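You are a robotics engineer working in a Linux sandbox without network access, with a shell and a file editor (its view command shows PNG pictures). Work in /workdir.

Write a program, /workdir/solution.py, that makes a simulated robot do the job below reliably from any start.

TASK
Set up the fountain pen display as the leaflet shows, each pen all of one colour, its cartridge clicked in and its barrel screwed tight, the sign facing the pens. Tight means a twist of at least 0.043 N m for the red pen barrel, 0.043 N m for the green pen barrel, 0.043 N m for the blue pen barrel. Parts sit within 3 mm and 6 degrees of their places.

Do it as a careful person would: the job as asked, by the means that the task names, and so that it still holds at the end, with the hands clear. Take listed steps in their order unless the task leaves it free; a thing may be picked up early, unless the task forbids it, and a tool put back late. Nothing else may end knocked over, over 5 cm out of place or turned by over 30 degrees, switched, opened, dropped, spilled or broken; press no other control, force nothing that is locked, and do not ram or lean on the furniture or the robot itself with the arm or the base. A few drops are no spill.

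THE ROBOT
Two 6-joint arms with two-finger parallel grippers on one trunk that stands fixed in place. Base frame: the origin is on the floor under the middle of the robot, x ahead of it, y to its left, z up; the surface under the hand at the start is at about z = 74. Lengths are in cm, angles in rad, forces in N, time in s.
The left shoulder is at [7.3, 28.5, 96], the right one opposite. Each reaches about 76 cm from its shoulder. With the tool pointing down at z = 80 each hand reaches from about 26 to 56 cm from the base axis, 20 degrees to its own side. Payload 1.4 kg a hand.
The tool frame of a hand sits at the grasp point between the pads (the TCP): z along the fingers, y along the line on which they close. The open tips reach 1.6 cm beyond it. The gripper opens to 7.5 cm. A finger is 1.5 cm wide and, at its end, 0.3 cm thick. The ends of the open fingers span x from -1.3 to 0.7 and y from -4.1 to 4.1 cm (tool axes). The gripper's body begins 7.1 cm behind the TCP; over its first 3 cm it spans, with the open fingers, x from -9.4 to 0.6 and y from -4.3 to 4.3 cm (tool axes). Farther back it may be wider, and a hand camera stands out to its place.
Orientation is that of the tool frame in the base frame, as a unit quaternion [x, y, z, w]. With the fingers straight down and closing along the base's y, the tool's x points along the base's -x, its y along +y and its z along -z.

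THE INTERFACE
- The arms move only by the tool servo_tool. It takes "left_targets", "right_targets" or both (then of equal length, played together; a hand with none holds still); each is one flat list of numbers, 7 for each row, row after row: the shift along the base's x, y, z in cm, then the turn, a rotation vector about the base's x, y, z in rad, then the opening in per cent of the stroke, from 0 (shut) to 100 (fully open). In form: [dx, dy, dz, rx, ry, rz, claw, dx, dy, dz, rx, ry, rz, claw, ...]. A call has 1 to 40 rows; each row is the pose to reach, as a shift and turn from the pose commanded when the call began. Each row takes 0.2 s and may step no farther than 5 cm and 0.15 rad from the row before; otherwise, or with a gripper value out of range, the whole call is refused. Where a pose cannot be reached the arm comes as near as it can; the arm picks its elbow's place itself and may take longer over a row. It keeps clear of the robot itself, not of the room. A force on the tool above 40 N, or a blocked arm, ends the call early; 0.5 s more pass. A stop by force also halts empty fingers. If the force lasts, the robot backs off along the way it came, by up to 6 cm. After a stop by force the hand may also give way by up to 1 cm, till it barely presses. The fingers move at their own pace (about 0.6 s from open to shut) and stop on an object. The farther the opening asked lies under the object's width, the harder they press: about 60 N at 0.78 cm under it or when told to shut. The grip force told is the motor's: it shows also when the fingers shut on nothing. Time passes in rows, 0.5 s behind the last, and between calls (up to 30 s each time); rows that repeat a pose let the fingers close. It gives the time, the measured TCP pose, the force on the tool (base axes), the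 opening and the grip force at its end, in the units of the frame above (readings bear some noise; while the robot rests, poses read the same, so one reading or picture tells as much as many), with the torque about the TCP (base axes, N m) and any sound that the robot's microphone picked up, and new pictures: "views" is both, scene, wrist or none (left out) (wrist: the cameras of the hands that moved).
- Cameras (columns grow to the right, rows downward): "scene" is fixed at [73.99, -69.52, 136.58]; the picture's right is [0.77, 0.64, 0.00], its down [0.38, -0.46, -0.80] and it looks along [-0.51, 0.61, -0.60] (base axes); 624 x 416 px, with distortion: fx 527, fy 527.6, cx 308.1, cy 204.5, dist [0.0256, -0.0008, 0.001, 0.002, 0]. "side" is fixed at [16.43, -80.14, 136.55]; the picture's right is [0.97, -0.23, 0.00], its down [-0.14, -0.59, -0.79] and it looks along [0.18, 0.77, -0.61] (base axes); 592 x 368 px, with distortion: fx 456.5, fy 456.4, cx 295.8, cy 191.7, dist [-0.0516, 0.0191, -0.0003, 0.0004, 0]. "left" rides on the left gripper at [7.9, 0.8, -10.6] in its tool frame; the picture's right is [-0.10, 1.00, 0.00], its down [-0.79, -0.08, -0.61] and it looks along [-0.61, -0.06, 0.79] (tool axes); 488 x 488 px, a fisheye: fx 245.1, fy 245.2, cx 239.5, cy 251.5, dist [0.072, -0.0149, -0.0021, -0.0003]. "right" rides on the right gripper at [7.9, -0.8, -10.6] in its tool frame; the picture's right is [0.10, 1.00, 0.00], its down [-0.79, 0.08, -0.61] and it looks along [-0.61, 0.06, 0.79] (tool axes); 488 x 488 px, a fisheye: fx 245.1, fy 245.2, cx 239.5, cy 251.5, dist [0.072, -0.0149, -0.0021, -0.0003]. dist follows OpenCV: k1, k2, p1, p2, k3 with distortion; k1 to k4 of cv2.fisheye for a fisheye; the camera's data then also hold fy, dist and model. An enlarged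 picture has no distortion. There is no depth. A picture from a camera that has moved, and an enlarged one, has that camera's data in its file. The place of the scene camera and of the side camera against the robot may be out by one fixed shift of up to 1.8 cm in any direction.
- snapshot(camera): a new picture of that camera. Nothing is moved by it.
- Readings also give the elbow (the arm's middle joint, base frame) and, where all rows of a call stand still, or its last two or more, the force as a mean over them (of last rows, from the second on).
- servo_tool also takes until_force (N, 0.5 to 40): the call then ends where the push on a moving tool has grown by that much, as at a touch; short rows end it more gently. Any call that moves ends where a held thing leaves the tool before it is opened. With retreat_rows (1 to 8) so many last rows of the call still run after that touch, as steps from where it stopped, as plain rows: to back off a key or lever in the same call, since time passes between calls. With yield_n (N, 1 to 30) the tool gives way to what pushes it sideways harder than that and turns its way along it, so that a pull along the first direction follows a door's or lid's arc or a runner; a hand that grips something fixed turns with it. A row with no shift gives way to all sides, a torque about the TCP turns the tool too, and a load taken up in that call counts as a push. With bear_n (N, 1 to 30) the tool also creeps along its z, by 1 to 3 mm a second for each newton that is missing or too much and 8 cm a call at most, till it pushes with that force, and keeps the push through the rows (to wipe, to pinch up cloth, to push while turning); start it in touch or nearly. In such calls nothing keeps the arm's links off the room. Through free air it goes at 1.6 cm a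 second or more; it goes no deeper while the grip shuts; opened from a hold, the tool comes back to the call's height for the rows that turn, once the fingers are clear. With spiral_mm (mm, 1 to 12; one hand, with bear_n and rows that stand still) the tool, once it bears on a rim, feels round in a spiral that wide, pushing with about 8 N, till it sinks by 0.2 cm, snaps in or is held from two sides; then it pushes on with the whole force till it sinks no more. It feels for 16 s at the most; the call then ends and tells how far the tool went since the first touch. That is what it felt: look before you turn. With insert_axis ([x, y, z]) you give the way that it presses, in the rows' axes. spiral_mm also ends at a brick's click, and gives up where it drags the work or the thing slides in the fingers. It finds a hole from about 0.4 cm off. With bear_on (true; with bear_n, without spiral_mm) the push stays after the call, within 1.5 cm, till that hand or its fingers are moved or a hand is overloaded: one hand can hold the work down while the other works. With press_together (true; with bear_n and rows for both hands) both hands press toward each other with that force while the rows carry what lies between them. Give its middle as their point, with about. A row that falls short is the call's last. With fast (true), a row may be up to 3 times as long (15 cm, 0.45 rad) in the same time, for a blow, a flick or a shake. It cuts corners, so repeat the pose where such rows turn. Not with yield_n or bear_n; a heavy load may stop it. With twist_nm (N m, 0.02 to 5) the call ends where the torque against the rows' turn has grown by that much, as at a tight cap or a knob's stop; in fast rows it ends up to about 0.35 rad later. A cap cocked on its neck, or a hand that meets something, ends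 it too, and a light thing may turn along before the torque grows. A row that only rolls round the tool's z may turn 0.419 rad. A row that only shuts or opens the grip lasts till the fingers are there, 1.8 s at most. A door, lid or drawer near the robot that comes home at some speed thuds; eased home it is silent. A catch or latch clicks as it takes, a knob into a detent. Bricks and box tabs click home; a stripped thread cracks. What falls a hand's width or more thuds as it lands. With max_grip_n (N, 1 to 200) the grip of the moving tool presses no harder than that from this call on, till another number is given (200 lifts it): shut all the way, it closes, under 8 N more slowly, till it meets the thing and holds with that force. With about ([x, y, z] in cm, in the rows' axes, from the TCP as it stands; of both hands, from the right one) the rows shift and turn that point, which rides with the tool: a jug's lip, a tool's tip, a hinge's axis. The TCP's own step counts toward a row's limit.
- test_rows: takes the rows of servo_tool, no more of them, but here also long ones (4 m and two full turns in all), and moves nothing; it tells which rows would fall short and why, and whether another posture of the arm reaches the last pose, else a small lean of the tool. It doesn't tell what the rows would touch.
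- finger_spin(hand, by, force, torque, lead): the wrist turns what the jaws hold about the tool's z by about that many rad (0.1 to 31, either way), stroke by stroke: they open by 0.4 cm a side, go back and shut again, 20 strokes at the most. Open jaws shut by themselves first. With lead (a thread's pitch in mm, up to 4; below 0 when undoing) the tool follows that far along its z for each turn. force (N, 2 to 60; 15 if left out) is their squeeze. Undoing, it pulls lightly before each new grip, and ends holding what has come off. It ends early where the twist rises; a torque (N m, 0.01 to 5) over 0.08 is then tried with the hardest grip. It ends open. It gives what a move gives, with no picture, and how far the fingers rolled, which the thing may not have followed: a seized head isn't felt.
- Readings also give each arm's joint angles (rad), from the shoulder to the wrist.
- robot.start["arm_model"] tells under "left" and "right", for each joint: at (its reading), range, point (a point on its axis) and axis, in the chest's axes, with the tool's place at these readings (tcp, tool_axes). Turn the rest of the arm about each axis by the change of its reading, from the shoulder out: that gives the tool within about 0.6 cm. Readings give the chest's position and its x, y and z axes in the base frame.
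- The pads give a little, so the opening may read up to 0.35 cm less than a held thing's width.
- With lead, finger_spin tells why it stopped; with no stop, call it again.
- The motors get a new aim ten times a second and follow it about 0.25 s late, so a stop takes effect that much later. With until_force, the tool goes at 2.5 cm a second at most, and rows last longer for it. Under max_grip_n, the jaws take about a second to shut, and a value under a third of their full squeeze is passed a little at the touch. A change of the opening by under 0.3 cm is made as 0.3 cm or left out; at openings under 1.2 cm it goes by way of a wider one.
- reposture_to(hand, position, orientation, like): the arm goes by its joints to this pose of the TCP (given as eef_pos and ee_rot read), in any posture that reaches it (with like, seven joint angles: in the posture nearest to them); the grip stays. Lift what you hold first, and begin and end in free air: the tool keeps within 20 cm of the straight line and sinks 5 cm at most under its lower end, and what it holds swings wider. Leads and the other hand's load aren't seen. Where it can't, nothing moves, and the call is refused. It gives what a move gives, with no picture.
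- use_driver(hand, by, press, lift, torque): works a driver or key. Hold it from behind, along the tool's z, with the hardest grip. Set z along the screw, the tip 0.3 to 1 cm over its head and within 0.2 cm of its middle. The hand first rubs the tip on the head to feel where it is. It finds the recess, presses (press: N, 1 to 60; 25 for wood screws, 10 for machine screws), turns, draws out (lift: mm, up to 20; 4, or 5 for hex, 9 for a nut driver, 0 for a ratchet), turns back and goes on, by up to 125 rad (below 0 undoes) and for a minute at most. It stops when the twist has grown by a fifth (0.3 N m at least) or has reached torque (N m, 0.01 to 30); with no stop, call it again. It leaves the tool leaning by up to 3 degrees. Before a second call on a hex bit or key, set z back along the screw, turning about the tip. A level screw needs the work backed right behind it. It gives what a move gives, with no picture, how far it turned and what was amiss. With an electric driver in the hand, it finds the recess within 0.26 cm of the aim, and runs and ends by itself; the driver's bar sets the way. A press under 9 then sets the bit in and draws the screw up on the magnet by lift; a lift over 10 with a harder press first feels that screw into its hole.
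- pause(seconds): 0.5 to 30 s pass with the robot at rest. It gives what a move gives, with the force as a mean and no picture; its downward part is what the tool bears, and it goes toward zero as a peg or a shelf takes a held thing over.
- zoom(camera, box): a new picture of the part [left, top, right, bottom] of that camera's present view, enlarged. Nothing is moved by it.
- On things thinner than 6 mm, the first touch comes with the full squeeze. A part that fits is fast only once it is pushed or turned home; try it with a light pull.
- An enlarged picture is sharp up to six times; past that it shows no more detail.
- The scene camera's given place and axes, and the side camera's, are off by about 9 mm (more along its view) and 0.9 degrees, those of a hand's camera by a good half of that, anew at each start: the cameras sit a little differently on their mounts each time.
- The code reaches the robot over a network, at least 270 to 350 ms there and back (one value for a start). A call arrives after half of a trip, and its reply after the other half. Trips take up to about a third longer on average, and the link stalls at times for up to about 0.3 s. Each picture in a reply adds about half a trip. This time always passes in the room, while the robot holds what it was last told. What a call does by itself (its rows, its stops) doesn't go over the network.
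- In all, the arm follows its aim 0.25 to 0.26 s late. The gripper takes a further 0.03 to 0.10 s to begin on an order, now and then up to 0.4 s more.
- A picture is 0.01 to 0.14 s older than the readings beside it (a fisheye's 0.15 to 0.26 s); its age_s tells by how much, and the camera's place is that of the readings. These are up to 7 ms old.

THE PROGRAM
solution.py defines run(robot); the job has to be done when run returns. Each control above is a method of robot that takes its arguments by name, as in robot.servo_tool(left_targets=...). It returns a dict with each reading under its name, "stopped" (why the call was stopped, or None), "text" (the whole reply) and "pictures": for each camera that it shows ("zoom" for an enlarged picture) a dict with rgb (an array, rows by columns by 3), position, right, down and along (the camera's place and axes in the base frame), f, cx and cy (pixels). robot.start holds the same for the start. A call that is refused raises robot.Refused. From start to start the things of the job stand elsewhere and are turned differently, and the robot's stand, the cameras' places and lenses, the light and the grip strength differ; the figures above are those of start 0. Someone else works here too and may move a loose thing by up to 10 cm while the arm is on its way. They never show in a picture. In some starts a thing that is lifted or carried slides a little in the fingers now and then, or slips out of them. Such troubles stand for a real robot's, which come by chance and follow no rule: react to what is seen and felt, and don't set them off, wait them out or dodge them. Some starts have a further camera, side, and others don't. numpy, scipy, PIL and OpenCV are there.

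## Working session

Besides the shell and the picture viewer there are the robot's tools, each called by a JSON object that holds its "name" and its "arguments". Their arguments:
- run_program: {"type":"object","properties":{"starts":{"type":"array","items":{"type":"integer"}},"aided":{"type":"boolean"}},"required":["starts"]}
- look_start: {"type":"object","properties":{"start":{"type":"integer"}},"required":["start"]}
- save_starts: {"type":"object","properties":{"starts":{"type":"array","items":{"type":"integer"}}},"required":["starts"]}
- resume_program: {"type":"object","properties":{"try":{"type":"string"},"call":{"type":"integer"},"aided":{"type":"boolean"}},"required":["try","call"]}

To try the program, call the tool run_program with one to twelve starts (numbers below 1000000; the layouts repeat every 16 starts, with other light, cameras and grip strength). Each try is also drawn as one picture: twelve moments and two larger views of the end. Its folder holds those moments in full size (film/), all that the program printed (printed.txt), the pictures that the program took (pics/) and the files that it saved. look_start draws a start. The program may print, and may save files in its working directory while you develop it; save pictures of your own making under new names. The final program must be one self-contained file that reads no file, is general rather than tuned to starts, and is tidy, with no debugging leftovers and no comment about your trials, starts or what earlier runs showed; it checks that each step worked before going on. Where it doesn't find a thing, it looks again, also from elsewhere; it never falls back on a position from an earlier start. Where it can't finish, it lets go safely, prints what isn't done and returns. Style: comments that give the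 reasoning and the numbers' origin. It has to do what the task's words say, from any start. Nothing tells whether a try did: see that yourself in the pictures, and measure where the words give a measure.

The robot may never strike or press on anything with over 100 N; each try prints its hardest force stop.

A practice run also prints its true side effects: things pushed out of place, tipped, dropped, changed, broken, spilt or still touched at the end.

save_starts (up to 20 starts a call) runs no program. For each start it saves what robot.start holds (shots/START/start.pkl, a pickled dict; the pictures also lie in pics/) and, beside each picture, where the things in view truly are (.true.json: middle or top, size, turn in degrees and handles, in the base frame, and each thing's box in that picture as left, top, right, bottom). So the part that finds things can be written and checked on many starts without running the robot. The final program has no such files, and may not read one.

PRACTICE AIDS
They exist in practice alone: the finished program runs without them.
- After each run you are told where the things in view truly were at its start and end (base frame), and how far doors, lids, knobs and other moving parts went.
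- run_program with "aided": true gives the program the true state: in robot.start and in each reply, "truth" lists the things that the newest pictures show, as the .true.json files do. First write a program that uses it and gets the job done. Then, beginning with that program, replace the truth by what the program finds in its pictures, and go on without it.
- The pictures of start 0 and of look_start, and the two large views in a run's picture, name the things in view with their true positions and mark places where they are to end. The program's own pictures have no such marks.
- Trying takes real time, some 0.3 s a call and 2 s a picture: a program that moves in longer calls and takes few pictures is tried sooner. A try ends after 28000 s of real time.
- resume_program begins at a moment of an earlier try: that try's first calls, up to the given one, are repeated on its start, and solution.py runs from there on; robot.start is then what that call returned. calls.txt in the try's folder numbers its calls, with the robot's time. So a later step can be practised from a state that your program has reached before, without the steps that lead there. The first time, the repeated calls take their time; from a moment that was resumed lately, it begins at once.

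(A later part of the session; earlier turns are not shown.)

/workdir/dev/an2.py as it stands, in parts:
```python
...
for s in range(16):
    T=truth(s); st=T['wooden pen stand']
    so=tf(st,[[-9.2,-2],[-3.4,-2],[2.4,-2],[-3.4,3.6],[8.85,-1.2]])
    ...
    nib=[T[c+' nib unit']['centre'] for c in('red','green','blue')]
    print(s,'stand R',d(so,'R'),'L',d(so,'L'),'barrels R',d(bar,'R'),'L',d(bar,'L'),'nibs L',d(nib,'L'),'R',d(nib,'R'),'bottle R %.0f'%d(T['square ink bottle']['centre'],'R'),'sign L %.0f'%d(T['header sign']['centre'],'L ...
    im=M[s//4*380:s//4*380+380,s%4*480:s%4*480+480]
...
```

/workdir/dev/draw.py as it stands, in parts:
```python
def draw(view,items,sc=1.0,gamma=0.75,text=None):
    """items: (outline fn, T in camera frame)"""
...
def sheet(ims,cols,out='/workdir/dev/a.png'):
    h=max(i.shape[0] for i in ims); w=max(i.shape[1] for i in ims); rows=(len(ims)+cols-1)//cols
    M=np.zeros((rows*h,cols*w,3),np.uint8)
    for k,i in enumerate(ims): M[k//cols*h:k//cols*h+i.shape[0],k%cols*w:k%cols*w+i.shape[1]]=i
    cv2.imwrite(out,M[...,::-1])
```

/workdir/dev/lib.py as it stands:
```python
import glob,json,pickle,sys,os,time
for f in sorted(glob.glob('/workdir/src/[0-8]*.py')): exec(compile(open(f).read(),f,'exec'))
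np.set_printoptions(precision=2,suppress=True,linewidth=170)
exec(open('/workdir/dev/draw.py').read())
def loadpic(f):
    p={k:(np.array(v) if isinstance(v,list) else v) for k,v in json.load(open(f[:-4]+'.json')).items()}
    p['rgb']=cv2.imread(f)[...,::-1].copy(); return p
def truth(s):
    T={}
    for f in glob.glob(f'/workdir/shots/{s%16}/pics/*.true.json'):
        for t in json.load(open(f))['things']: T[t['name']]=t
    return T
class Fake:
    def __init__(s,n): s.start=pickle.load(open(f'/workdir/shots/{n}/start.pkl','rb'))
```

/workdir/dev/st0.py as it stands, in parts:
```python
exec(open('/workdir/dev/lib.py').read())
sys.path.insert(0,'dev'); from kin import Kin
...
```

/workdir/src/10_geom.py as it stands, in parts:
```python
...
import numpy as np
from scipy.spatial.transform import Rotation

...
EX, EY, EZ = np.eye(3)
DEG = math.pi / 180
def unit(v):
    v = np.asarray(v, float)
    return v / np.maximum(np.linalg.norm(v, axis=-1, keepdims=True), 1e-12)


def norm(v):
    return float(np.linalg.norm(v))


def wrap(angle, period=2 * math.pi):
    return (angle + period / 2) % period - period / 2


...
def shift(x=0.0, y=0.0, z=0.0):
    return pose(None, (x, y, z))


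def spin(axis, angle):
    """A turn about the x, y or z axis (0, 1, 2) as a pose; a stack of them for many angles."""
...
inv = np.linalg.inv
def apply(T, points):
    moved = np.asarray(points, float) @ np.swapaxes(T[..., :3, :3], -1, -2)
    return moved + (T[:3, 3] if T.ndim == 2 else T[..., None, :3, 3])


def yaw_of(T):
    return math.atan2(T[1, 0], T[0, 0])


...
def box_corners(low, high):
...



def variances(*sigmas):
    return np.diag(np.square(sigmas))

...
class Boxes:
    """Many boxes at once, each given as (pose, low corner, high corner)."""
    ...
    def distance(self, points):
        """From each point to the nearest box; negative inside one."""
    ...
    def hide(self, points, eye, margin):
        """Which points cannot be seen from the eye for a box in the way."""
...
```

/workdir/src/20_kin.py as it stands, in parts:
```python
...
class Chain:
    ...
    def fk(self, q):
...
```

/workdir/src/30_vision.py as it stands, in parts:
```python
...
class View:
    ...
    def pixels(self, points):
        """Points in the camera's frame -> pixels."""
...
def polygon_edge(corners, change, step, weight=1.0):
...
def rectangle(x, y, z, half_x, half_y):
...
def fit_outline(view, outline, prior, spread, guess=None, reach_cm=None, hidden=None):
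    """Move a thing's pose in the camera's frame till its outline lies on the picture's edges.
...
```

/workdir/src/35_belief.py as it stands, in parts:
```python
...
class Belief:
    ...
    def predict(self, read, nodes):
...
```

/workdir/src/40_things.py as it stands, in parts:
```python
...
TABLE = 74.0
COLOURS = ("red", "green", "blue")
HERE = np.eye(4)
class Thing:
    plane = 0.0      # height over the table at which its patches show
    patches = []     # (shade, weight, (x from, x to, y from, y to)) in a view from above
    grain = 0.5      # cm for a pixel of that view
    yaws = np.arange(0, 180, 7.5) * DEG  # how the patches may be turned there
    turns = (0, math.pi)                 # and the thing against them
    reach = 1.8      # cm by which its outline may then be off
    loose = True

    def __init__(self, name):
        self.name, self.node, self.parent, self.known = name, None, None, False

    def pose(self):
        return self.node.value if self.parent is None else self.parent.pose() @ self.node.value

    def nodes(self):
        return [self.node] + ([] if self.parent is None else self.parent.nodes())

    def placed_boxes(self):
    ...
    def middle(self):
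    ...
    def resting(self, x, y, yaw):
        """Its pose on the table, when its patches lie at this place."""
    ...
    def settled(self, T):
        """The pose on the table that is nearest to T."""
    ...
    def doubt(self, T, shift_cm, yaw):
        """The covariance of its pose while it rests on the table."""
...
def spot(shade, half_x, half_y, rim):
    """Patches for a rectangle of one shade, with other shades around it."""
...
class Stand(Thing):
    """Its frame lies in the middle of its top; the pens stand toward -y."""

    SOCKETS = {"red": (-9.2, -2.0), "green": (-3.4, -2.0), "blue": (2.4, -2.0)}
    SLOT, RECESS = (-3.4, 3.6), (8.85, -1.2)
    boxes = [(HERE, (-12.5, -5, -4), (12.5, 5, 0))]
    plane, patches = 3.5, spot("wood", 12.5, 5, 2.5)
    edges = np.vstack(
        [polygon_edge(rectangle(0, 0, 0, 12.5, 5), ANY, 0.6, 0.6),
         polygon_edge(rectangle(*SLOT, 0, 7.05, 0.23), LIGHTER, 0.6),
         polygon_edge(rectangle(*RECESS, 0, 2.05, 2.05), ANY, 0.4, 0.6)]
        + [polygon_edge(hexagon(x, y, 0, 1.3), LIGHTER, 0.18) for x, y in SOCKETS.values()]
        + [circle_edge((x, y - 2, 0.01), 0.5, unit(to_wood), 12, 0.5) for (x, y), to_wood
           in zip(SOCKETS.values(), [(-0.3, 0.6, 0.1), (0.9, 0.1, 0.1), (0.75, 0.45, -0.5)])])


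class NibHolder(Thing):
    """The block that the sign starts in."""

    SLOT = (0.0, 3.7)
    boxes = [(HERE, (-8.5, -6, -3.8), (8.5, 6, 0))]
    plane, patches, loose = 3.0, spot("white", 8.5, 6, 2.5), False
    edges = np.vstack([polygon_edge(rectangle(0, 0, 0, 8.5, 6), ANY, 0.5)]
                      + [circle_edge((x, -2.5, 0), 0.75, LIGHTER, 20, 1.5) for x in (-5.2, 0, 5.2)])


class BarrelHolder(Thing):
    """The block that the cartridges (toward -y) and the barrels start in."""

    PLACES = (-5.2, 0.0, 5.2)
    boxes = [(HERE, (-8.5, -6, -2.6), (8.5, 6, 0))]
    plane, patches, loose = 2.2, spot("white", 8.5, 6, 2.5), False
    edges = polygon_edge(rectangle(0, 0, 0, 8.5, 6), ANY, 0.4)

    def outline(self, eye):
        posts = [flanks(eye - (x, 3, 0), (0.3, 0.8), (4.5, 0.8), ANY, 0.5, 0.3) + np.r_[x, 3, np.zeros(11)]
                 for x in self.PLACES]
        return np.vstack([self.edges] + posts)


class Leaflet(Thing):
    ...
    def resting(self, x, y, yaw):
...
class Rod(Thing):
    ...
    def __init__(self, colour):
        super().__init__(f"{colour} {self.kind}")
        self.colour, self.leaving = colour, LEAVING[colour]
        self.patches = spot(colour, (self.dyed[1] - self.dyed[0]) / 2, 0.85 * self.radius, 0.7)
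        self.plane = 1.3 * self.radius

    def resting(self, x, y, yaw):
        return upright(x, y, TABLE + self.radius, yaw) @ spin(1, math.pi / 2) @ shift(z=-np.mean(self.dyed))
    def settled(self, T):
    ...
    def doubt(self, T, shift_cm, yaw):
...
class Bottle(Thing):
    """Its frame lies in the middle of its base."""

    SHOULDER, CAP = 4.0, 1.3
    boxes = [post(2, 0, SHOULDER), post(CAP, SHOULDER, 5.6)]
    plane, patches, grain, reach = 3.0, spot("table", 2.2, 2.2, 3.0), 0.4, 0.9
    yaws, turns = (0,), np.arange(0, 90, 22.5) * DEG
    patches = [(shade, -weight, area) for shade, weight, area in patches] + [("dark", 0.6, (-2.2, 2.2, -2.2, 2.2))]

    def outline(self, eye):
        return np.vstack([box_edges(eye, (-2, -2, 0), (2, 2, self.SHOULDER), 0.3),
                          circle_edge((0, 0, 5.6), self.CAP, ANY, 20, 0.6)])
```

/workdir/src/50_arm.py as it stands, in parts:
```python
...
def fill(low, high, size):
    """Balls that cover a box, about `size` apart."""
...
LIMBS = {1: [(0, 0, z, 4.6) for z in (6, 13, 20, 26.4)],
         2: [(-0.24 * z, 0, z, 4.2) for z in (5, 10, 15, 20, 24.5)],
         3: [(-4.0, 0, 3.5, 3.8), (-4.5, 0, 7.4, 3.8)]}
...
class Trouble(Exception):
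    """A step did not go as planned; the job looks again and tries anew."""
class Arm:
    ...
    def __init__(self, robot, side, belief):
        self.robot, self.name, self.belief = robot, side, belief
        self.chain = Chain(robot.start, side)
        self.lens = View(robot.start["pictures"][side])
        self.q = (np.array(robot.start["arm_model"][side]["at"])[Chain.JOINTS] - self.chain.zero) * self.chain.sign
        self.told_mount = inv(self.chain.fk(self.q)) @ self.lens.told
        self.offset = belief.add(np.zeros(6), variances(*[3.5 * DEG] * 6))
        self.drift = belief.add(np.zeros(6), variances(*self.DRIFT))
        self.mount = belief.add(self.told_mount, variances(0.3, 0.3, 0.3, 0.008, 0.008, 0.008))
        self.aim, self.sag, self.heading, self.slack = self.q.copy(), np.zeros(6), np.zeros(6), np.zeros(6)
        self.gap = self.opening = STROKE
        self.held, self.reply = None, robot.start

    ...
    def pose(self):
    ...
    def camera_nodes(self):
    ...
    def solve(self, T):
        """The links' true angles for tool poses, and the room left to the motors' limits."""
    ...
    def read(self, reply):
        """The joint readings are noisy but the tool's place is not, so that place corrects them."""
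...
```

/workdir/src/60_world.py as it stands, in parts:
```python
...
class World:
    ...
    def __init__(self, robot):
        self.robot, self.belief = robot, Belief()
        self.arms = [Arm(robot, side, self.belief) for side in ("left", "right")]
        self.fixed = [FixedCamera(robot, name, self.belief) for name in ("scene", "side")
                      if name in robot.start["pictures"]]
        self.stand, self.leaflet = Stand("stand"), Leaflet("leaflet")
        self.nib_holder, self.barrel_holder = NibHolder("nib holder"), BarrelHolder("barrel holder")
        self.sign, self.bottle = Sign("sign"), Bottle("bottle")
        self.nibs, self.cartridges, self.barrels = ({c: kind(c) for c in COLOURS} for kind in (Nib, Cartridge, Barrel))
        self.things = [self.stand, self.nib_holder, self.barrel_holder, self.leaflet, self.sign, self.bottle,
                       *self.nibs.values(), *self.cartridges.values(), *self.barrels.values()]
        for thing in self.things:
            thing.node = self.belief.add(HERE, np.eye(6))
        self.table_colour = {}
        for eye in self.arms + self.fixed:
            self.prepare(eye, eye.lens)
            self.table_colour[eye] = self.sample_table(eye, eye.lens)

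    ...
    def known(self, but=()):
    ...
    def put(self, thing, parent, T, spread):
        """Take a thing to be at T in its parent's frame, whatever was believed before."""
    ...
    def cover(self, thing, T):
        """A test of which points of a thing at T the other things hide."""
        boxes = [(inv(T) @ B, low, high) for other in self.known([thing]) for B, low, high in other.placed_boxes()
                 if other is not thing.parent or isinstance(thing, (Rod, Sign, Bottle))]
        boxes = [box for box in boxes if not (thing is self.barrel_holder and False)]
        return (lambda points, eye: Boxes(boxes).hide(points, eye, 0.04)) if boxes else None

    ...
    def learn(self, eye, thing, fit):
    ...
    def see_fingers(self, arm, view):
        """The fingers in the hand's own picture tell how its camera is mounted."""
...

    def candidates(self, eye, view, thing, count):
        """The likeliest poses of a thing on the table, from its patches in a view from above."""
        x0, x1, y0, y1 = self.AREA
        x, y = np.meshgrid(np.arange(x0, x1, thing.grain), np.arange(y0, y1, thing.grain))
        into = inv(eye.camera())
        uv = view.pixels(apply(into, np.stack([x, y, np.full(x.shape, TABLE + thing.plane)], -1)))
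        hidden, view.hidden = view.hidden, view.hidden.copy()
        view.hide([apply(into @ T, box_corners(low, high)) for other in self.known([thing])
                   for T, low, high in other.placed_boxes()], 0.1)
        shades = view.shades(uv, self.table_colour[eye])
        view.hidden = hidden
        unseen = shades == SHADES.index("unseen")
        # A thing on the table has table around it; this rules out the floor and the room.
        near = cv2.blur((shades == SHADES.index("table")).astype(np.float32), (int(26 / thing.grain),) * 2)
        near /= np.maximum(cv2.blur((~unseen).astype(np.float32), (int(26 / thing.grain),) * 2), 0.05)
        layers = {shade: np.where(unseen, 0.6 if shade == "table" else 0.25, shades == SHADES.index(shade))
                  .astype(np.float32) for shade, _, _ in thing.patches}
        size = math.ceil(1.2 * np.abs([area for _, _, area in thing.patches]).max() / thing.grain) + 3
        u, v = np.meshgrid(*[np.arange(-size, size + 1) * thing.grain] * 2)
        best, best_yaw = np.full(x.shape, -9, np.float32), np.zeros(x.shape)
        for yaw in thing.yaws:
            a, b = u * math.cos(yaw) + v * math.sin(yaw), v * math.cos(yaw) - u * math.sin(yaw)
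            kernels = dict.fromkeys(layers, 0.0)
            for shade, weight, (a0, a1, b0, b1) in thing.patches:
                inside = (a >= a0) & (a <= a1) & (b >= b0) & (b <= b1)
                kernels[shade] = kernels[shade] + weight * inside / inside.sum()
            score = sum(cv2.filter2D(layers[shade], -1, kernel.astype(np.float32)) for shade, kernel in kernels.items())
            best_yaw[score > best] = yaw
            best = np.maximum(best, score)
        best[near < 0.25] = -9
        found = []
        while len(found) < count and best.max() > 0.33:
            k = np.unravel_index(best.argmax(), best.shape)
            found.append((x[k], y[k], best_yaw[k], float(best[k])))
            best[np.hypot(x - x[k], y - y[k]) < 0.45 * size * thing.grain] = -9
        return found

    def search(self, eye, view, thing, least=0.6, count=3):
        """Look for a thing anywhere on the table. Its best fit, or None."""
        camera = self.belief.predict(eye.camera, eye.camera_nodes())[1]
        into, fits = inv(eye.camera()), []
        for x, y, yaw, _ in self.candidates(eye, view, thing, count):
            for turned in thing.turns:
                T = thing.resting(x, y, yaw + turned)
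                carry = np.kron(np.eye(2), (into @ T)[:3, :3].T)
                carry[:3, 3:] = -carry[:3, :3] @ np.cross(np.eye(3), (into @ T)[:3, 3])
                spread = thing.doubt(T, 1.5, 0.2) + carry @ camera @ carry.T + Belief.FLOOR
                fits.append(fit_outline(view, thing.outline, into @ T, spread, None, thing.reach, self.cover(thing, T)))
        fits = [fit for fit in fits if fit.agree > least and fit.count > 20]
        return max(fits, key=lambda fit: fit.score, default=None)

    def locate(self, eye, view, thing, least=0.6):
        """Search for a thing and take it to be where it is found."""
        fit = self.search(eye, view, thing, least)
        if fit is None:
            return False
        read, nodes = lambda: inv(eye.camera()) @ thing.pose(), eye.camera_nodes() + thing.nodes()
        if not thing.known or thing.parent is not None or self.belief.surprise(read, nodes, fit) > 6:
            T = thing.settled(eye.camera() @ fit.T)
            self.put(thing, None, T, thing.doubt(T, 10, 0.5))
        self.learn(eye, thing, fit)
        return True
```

```bash
cd /workdir && python3 - <<'E'
s=open('src/50_arm.py').read()
s=s.replace("variances(0.3, 0.3, 0.3, 0.008, 0.008, 0.008)","variances(0.4, 0.4, 0.4, 0.007, 0.007, 0.007)")
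open('src/50_arm.py','w').write(s)

s=open('src/40_things.py').read()
s=s.replace('''    loose = True

''','''    marks = []       # (point, shades): where it must show one of these
    loose = True

''')
s=s.replace('''    plane, patches = 3.5, spot("wood", 12.5, 5, 2.5)
''','''    plane, patches = 2.5, spot("wood", 12.5, 5, 2.5)
''')
s=s.replace('''    edges = np.vstack([polygon_edge(rectangle(0, 0, 0, 8.5, 6), ANY, 0.5)]
''','''    marks = [((x, y, 0), ("white",)) for x in (-7, -2.6, 2.6, 7) for y in (-4.5, 0)]
    edges = np.vstack([polygon_edge(rectangle(0, 0, 0, 8.5, 6), ANY, 0.5)]
''')
s=s.replace('''    edges = polygon_edge(rectangle(0, 0, 0, 8.5, 6), ANY, 0.4)
''','''    marks = [((x, 3, z), COLOURS) for x in PLACES for z in (1.5, 3, 4)]
    edges = polygon_edge(rectangle(0, 0, 0, 8.5, 6), ANY, 0.4)
''')
s=s.replace('''        self.plane = 1.3 * self.radius
''','''        self.plane = 1.3 * self.radius
        self.marks = [((0, 0, z), (colour,)) for z in np.interp([0.15, 0.3, 0.45, 0.6], [0, 1], self.dyed)]
''')
s=s.replace('''    plane, patches, grain, reach = 3.0, spot("table", 2.2, 2.2, 3.0), 0.4, 0.9
''','''    plane, grain, reach = 2.5, 0.4, 0.9
''')
s=s.replace('''    patches = [(shade, -weight, area) for shade, weight, area in patches] + [("dark", 0.6, (-2.2, 2.2, -2.2, 2.2))]
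''','''    patches = [("table", -1.0, (-2, 2, -2, 2)), ("table", 0.9, (-5.5, 5.5, -5.5, 5.5)), ("dark", 0.5, (-2, 2, -2, 2))]
    marks = [((x, y, SHOULDER), ("dark", "white", "blue")) for x in (-1.3, 1.3) for y in (-1.3, 1.3)]
''')
open('src/40_things.py','w').write(s)

s=open('src/60_world.py').read()
s=s.replace('''        boxes = [box for box in boxes if not (thing is self.barrel_holder and False)]
''','')
i=s.index("    def candidates"); j=s.index("        layers =")
s=s[:i]+'''    def from_above(self, eye, view, height, grain):
        """A grid over the table at some height, and the shade that the picture shows at each point."""
        x0, x1, y0, y1 = self.AREA
        x, y = np.meshgrid(np.arange(x0, x1, grain), np.arange(y0, y1, grain))
        uv = view.pixels(apply(inv(eye.camera()), np.stack([x, y, np.full(x.shape, TABLE + height)], -1)))
        return x, y, view.shades(uv, self.table_colour[eye])

    def candidates(self, eye, view, thing, count):
        """The likeliest places and turns of a thing on the table, from its patches."""
        hidden, view.hidden = view.hidden, view.hidden.copy()
        view.hide([apply(inv(eye.camera()) @ T, box_corners(low, high)) for other in self.known([thing])
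                   for T, low, high in other.placed_boxes()], 0.1)
        x, y, shades = self.from_above(eye, view, thing.plane, thing.grain)
        view.hidden = hidden
        # The table top is convex: what lies outside the hull of its colour is floor and room.
        green = cv2.erode((shades == SHADES.index("table")).astype(np.uint8), np.ones((5, 5)))
        _, labels, stats, _ = cv2.connectedComponentsWithStats(green)
        if len(stats) < 2:
            return []
        large = 1 + np.flatnonzero(stats[1:, 4] > 0.08 * stats[1:, 4].max())
        top = cv2.fillConvexPoly(np.zeros_like(green), cv2.convexHull(cv2.findNonZero(
            np.isin(labels, large).astype(np.uint8))), 1)
        unseen = (shades == SHADES.index("unseen")) | (cv2.dilate(top, np.ones((5, 5))) == 0)
'''+s[j:]
s=s.replace('''np.where(unseen, 0.6 if shade == "table" else 0.25, shades == SHADES.index(shade))''','''np.where(unseen, 0.7 if shade == "table" else 0.2, shades == SHADES.index(shade))''')
s=s.replace("        best[near < 0.25] = -9\n","")
i=s.index("    def search"); j=s.index("    def locate")
s=s[:i]+'''    def marked(self, eye, view, thing, T):
        """The share of a thing's visible marks that have their shade, when it is at T in the camera's frame."""
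        if not thing.marks:
            return 1.0
        shades = view.shades(view.pixels(apply(T, [point for point, _ in thing.marks])), self.table_colour[eye])
        hits = [SHADES[k] in allowed for k, (_, allowed) in zip(shades, thing.marks) if SHADES[k] != "unseen"]
        return float(np.mean(hits)) if hits else 0.0

    def search(self, eye, view, thing, least):
        """Look for a thing anywhere on the table. Its best fit, or None."""
        camera = self.belief.predict(eye.camera, eye.camera_nodes())[1]
        into, places, best = inv(eye.camera()), self.candidates(eye, view, thing, 3), Fit(HERE)
        # The patches place a thing only roughly, so the fit starts from several sides of that.
        for k in range(7):
            aside = (0, 0) if k == 0 else thing.reach * np.array([math.cos(2.1 * k + k // 4), math.sin(2.1 * k + k // 4)])
            for (x, y, yaw, score), turned in itertools.product(places, thing.turns):
                if k and score < 0.6 * places[0][3]:
                    continue
                T = thing.resting(x + aside[0], y + aside[1], yaw + turned)
                carry = np.kron(np.eye(2), (into @ T)[:3, :3].T)
                carry[:3, 3:] = carry[:3, :3] @ np.cross((into @ T)[:3, 3], np.eye(3))
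                spread = thing.doubt(T, 2.0, 0.2) + carry @ camera @ carry.T + Belief.FLOOR
                fit = fit_outline(view, thing.outline, into @ T, spread, None, thing.reach, self.cover(thing, T))
                if fit.agree > least and fit.score > best.score and self.marked(eye, view, thing, fit.T) >= 0.5:
                    best = fit
            if best.agree > 0.9:
                break
        return best if best.count > 20 else None

'''+s[j:]
open('src/60_world.py','w').write(s)
E
cat > src/70_plan.py <<'E'


# ----------------------------------------------------------------------------------------------
# Planning: which poses are free, and how to get from one to another.
# ----------------------------------------------------------------------------------------------

DOWN = pose(np.diag([-1.0, 1, -1]))
# The table, and the robot's own deck and post, as boxes.
FURNITURE = [(HERE, (5, -90, 60), (110, 90, TABLE)), (HERE, (-20, -45, 70), (13, 45, 91)),
             (HERE, (-6, -5, 90), (7, 5, 150))]
UPPER_ARM = len(LIMBS[1])
ALL_LIMBS = sum(map(len, LIMBS.values()))


def aimed(heading, tilt):
    """Tool orientations with the fingers tilted from straight down toward a heading.

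    The camera lies on the side away from the heading, so a positive tilt lowers it.
    """
    return spin(2, heading) @ spin(1, -np.asarray(tilt)) @ DOWN


def grid(*values):
    return [axis.ravel() for axis in np.meshgrid(*values, indexing="ij")]


def placed(R, points):
    T = R.copy()
    T[..., :3, 3] = points
    return T


def ball_gaps(a, a_radii, b, b_radii):
    """The least gap between two sets of balls, or between stacks of such sets."""
    a, b = (np.asarray(p - (40, 0, 90), np.float32) for p in (a, b))
    square = (a * a).sum(-1)[..., :, None] + (b * b).sum(-1)[..., None, :] - 2 * a @ np.swapaxes(b, -1, -2)
    return (np.sqrt(np.maximum(square, 0)) - np.float32(a_radii[:, None] + b_radii)).min(axis=(-1, -2))


def load_balls(thing, T):
    """Balls that fill a thing held at T in the tool frame."""
    balls = np.vstack([fill(low, high, max(1.3, np.subtract(high, low).min() / 2.1)) for _, low, high in thing.boxes])
    return np.c_[apply(T, balls[:, :3]), balls[:, 3]]


class Planner:
    def __init__(self, world):
        self.world, self.random = world, np.random.default_rng(0)

    def obstacles(self, ignore=()):
        held = [arm.held for arm in self.world.arms]
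        return Boxes(FURNITURE + [box for thing in self.world.known([*ignore, *held]) for box in thing.placed_boxes()])

    def load(self, arm):
        return None if arm.held is None else load_balls(arm.held, arm.held.node.value)

    def clearance(self, arm, angles, gap, boxes, load=None, alone=False):
        """How far the arm stays from the boxes, from itself and from the other arm, for each posture."""
        centres, radii = arm.balls(angles, gap, load)
        room = (boxes.distance(centres[:, :-UPPER_ARM]) - radii[:-UPPER_ARM]).min(axis=1)
        # The camera and what the hand holds can swing against the arm's own long links.
        own = ball_gaps(centres[:, :-ALL_LIMBS - 7], radii[:-ALL_LIMBS - 7], centres[:, -UPPER_ARM - 2:], radii[-UPPER_ARM - 2:])
        own = np.minimum(own, ball_gaps(centres[:, -ALL_LIMBS - 5:-ALL_LIMBS - 4], radii[-ALL_LIMBS - 5:-ALL_LIMBS - 4],
                                        centres[:, -ALL_LIMBS + 2:], radii[-ALL_LIMBS + 2:]))
        room = np.minimum(room, own + 1.0)
        if not alone:
            other = self.world.other(arm)
            room = np.minimum(room, ball_gaps(centres, radii, *other.balls(other.angles(), other.gap, self.load(other))))
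        return room

    def rate(self, arm, poses, gap, boxes, ways, load=None):
        """For tool poses: the arm's angles, a cost, and infinity where it cannot work.

        The tool must also get to each pose shifted by each of `ways`.
        """
        angles, room = arm.solve(poses)
        clear = np.full(len(poses), -1.0)
        stations = [angles] + [arm.solve(shift(*way) @ poses)[0] for way in ways]
        for way in ways:
            room = np.minimum(room, arm.solve(shift(*way) @ poses)[1] + 0.02)
        ok = room > 0.02
        if ok.any():
            clear[ok] = np.min([self.clearance(arm, q[ok], gap, boxes, load, True) for q in stations], axis=0)
        cost = np.maximum(0.2 - room, 0) * 5 + np.maximum(0.8 - clear, 0) * 1.5
        return angles, np.where(ok & (clear > 0), cost, np.inf)

    def route(self, arm, goal, ignore=()):
        """Postures between which the joints can sweep freely, ending at the goal."""
        boxes, load, start = self.obstacles(ignore), self.load(arm), arm.angles()
        gap = max(arm.gap, arm.opening)
        ends = self.clearance(arm, np.array([start, goal]), gap, boxes, load)
        tips = arm.chain.fk(np.array([start, goal]))
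        stops = [start, goal]
        for T, way in itertools.product(tips, ((0, 0, 4), (0, 0, 9))):
            for back in (0, 4, 9):
                angles, room = arm.solve(shift(*way) @ T @ shift(z=-back))
                stops += [angles] if room > 0 else []
        for margin, extra in ((2.0, 25), (1.2, 90), (0.5, 200)):
            spots = self.random.uniform((24, -45, 86), (52, 45, 106), (8 * extra, 3))
            angles, room = arm.solve(placed(aimed(*self.random.uniform((-2.6, -0.2), (2.6, 0.9), (8 * extra, 2)).T), spots))
            nodes = np.vstack([stops, angles[room > 0.05][:extra]])
            nodes = np.vstack([nodes[:2], nodes[2:][self.clearance(arm, nodes[2:], gap, boxes, load) > margin]])

            def free(a, b):
                path = np.linspace(a, b, 3 + int(np.abs(b - a) @ (50, 40, 35, 25, 20, 10) / 1.6))
                # Close to its ends a route need be no freer than they are.
                away = np.linalg.norm(arm.chain.fk(path)[:, None, :3, 3] - tips[:, :3, 3], axis=2)
                need = np.minimum(margin, (ends - 0.1 + 0.15 * away).min(axis=1))
                return bool(np.all(self.clearance(arm, path, gap, boxes, load) >= need))

            length = np.abs(nodes[:, None] - nodes) @ (3, 2, 2, 1, 1, 0.6) + 0.3
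            checked = set()
            for _ in range(4 * extra):
                before = dijkstra(length, indices=1, return_predecessors=True)[1]
                if before[0] < 0:
                    break
                way = [0]
                while way[-1] != 1:
                    way.append(before[way[-1]])
                for a, b in zip(way, way[1:]):
                    if (a, b) not in checked and not free(nodes[a], nodes[b]):
                        length[a, b] = length[b, a] = np.inf
                        break
                    checked.add((a, b))
                else:
                    return nodes[way]
        raise Trouble(f"no free way for the {arm.name} arm")

    def viewpoint(self, arm, point, ignore=(), distance=22, unlike=(), lowest=0):
        """Angles from which the hand's camera sees a point, or None.

        The view should be near, steep, and from another side than the directions in `unlike`.
        """
        heading, tilt, far, slant = grid(np.arange(-170, 171, 20) * DEG, np.arange(-15, 61, 15) * DEG,
                                         distance * np.array([1, 1.3, 1.7, 2.2]), (-0.35, 0.05))
        R = aimed(heading, tilt)
        # The point is to lie ahead of the fingertips in the picture, where no part of the hand is.
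        ray = unit(np.c_[slant, np.zeros(len(slant)), np.ones(len(slant))])
        poses = placed(R, point - np.einsum("nij,nj->ni", R[:, :3, :3], arm.mount.value[:3, 3] + far[:, None] * ray))
        angles, room = arm.solve(poses)
        sight = np.einsum("nij,nj->ni", R[:, :3, :3], ray)
        cost = far / distance + 2 * np.maximum(sight[:, 2] + 0.8, 0) + 0.12 * np.abs(angles - arm.angles()).sum(axis=1)
        for direction in unlike:
            cost += 6 * np.maximum(sight @ direction - 0.7, 0)
        boxes, hiding = self.obstacles(), self.obstacles(ignore)
        order = [k for k in np.argsort(cost) if room[k] > 0.03 and poses[k, 2, 3] > lowest and sight[k, 2] < -0.35][:120]
        if order:
            for k, clear in zip(order, self.clearance(arm, angles[order], arm.gap, boxes, self.load(arm))):
                if clear > 2 and not hiding.hide(point[None], point - far[k] * sight[k], 0.2)[0]:
                    return angles[k]
        return None
E
sed -i 's/^from scipy.spatial.transform import Rotation/from scipy.sparse.csgraph import dijkstra\nfrom scipy.spatial.transform import Rotation/' src/10_geom.py
cat > /tmp/t.py <<'E'
exec(open('/workdir/dev/lib.py').read())
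NAME={'stand':'wooden pen stand','nib holder':'nib holder','barrel holder':'barrel holder','bottle':'square ink bottle','leaflet':'fountain pen leaflet'}
ims=[]
for s in range(16):
    t0=time.time(); w=World(Fake(s)); tr=truth(s); out=[]
    eye=w.fixed[0]; v=eye.lens
    for th in [w.stand,w.barrel_holder,w.nib_holder,w.leaflet,w.bottle,*w.nibs.values()]:
        f=w.search(eye,v,th,0.5)
        if f is None: out.append(th.name[:4]+' none'); continue
        T=th.settled(eye.camera()@f.T); w.put(th,None,T,th.doubt(T,10,.5)); w.learn(eye,th,f)
        t=tr.get(NAME.get(th.name,th.name)); T=th.pose()
        if t is None: out.append('%s %.2f'%(th.name[:4],f.agree)); continue
        c=th.middle(); yaw=yaw_of(T)/DEG if not isinstance(th,Rod) else np.degrees(np.arctan2(-T[1,2],-T[0,2]))-90
        if isinstance(th,Rod): c=apply(T,2.9*EZ)
        out.append('%s %.2f(%.0f %.0f %.0f)'%(th.name[:4],f.agree,c[0]-t['centre'][0],c[1]-t['centre'][1],wrap(yaw-t['yaw'],90 if th is w.bottle else 360)))
    for a in w.arms:
        f=w.see_fingers(a,a.lens)
        f=w.search(a,a.lens,w.stand,0.5); out.append('-' if f is None else '%.2f/%d'%(f.agree,f.count))
    print(s,*out,'%.1fs'%(time.time()-t0))
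    if s in(0,3,8,12,13,14): ims.append(draw(v,[(th.outline,inv(eye.camera())@th.pose()) for th in w.known()]))
sheet(ims,3)
E
python3 /tmp/t.py
```

```text
Traceback (most recent call last):
  File "/tmp/t.py", line 1, in <module>
    exec(open('/workdir/dev/lib.py').read())
    ~~~~^^^^^^^^^^^^^^^^^^^^^^^^^^^^^^^^^^^^
  File "<string>", line 2, in <module>
  File "/workdir/src/40_things.py", line 229, in <module>
    class Bottle(Thing):
  File "/workdir/src/40_things.py", line 237, in Bottle
    marks = [((x, y, SHOULDER), ("dark", "white", "blue")) for x in (-1.3, 1.3) for y in (-1.3, 1.3)]
                     ^^^^^^^^
NameError: name 'SHOULDER' is not defined
```

```bash
cd /workdir && sed -i 's/marks = \[((x, y, SHOULDER), ("dark", "white", "blue"))/marks = [((x, y, 4.0), ("dark", "white", "blue"))/' src/40_things.py && python3 /tmp/t.py
```

```text
0 stan 1.00(1 -1 -0) barr 0.97(1 -1 -0) nib  0.88(1 -1 1) leaf 0.65(2 4 -3) bott 0.79(1 -1 -0) red  0.93(1 -2 12) gree 0.76(9 -22 163) blue 0.87(1 -1 6) 1.00/187 1.00/171 2.1s
1 stan 1.00(-0 1 0) barr 0.91(-0 2 0) nib  0.79(-1 1 -0) leaf 0.88 bott 0.89(-0 1 4) red  0.94(-0 1 5) gree 0.97(10 -52 -150) blue 0.94(-0 1 4) 0.96/297 - 1.9s
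2 stan 1.00(-1 -0 -0) barr 0.96(-0 -0 0) nib  0.72(-1 -0 0) leaf 0.94 bott 0.78(-1 -0 4) red  0.89(-1 -0 3) gree 0.82(-0 0 177) blue 0.91(-1 -72 -15) 1.00/73 0.90/266 1.8s
3 stan 1.00(-1 1 0) barr none nib  0.75(16 -59 132) leaf 0.92 bott 0.89(-2 0 -1) red  0.91(-2 1 -179) gree 0.92(-2 0 -5) blue 0.87(-2 0 12) 1.00/130 0.99/310 1.9s
4 stan 1.00(2 1 -1) barr 0.99(2 1 -1) nib  0.76(2 1 -1) leaf 0.95 bott 0.92(1 1 -1) red  0.85(2 2 -178) gree 0.86(2 1 -3) blue 0.88(2 1 -176) 0.97/57 0.93/274 2.0s
5 stan 1.00(1 0 -1) barr 0.97(1 0 -1) nib  0.88(1 0 0) leaf 0.78 bott 0.77(0 1 1) red  0.87(1 1 -173) gree 0.84(0 1 175) blue 0.92(1 1 -16) 0.94/168 0.97/298 1.9s
6 stan 1.00(0 -0 0) barr 0.97(0 -1 0) nib  0.84(-0 -0 -1) leaf 0.92 bott 0.72(-0 0 2) red  0.87(-0 1 178) gree 0.81(-2 -55 -52) blue 0.73(-0 -0 1) 0.98/285 0.99/134 2.2s
7 stan 1.00(0 -1 -0) barr 0.97(1 -1 1) nib  0.66(0 -2 0) leaf 0.91 bott 0.83(1 -1 -1) red  0.88(0 -1 -1) gree 0.89(0 -1 2) blue 0.87(-3 -78 5) 0.99/161 0.90/254 1.9s
8 stan 1.00(-2 -0 0) barr 0.94(-2 0 -1) nib  0.72(-1 -1 0) leaf 0.99 bott 0.79(-2 0 -3) red  0.88(-1 -0 -3) gree none blue 0.91(-2 -0 0) 0.99/299 - 1.8s
9 stan 1.00(-1 -1 0) barr 0.99(-0 -1 0) nib  0.91(-1 -1 0) leaf 0.85 bott 0.93(-0 -1 3) red  0.83(-0 -2 -172) gree 0.92(-1 -2 177) blue 0.86(-1 -1 -9) 1.00/114 0.87/238 1.5s
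10 stan 1.00(2 1 -1) barr 0.99(1 0 -1) nib  0.83(2 1 -1) leaf 0.89 bott 0.86(1 0 0) red  0.90(2 1 176) gree 0.90(2 1 9) blue 0.92(1 1 -2) 0.98/185 0.97/305 2.1s
11 stan 0.95(-0 -0 -0) barr 0.97(-1 -0 -0) nib  0.85(-1 -0 -1) leaf 0.93 bott none red  0.79(-1 0 165) gree 0.92(-1 -50 16) blue 0.77(-1 -0 171) 1.00/209 1.00/311 2.0s
12 stan 0.99(-0 -1 1) barr 0.98(-1 -1 0) nib  0.90(-1 -1 0) leaf 0.85 bott 0.96(-1 -1 4) red  0.88(-0 -1 -6) gree 0.86(-1 -1 177) blue 0.85(-1 -0 -19) 0.98/310 0.96/265 1.8s
13 stan 0.99(1 0 0) barr 0.95(2 1 0) nib  0.78(1 0 1) leaf 0.91 bott 0.86(1 1 -3) red  0.91(8 -68 178) gree 0.80(1 0 1) blue 0.82(25 -70 18) - 0.52/105 2.4s
14 stan 1.00(0 -0 0) barr 0.98(1 -0 -0) nib  0.78(-0 -1 -0) leaf 0.87 bott 0.87(-1 -1 3) red  0.90(-1 -0 -178) gree 0.92(-1 -1 3) blue 0.91(-16 -79 123) 1.00/267 1.00/271 1.6s
15 stan 1.00(-0 1 -0) barr 0.99(-0 1 -0) nib  0.68(-0 0 -1) leaf 0.98 bott 0.73(-1 0 -5) red  0.86(-0 0 -6) gree 0.88(-1 0 -4) blue 0.83(-1 1 -3) - 0.80/226 2.3s
```

```bash
cd /workdir; ls; ls src dev runs; wc -l src/*.py
```

```text
dev
pics
runs
shots
solution.py
src
start0
dev:
a.png
an1.py
an2.py
an3.py
an4.py
an5.py
an6.py
an7.py
base.py
cal.pkl
draw.py
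e1.py
e2.py
e3.py
e4.py
e5.py
e6.py
kin.py
kin0.py
lib.py
m_left0.png
m_left1.png
m_right0.png
m_right1.png
m_scene0.png
m_scene1.png
m_side0.png
m_side1.png
mont.py
rect.py
st0.py
truth.py
xarm.py
zat.py

runs:
002_start11
003_start0
004_start11
005_start11
006_start0
006_start16
006_start32
007_start0
008_start0

src:
10_geom.py
20_kin.py
30_vision.py
35_belief.py
40_things.py
50_arm.py
60_world.py
70_plan.py
  147 src/10_geom.py
   74 src/20_kin.py
  257 src/30_vision.py
   85 src/35_belief.py
  241 src/40_things.py
  247 src/50_arm.py
  218 src/60_world.py
  151 src/70_plan.py
 1420 total
```

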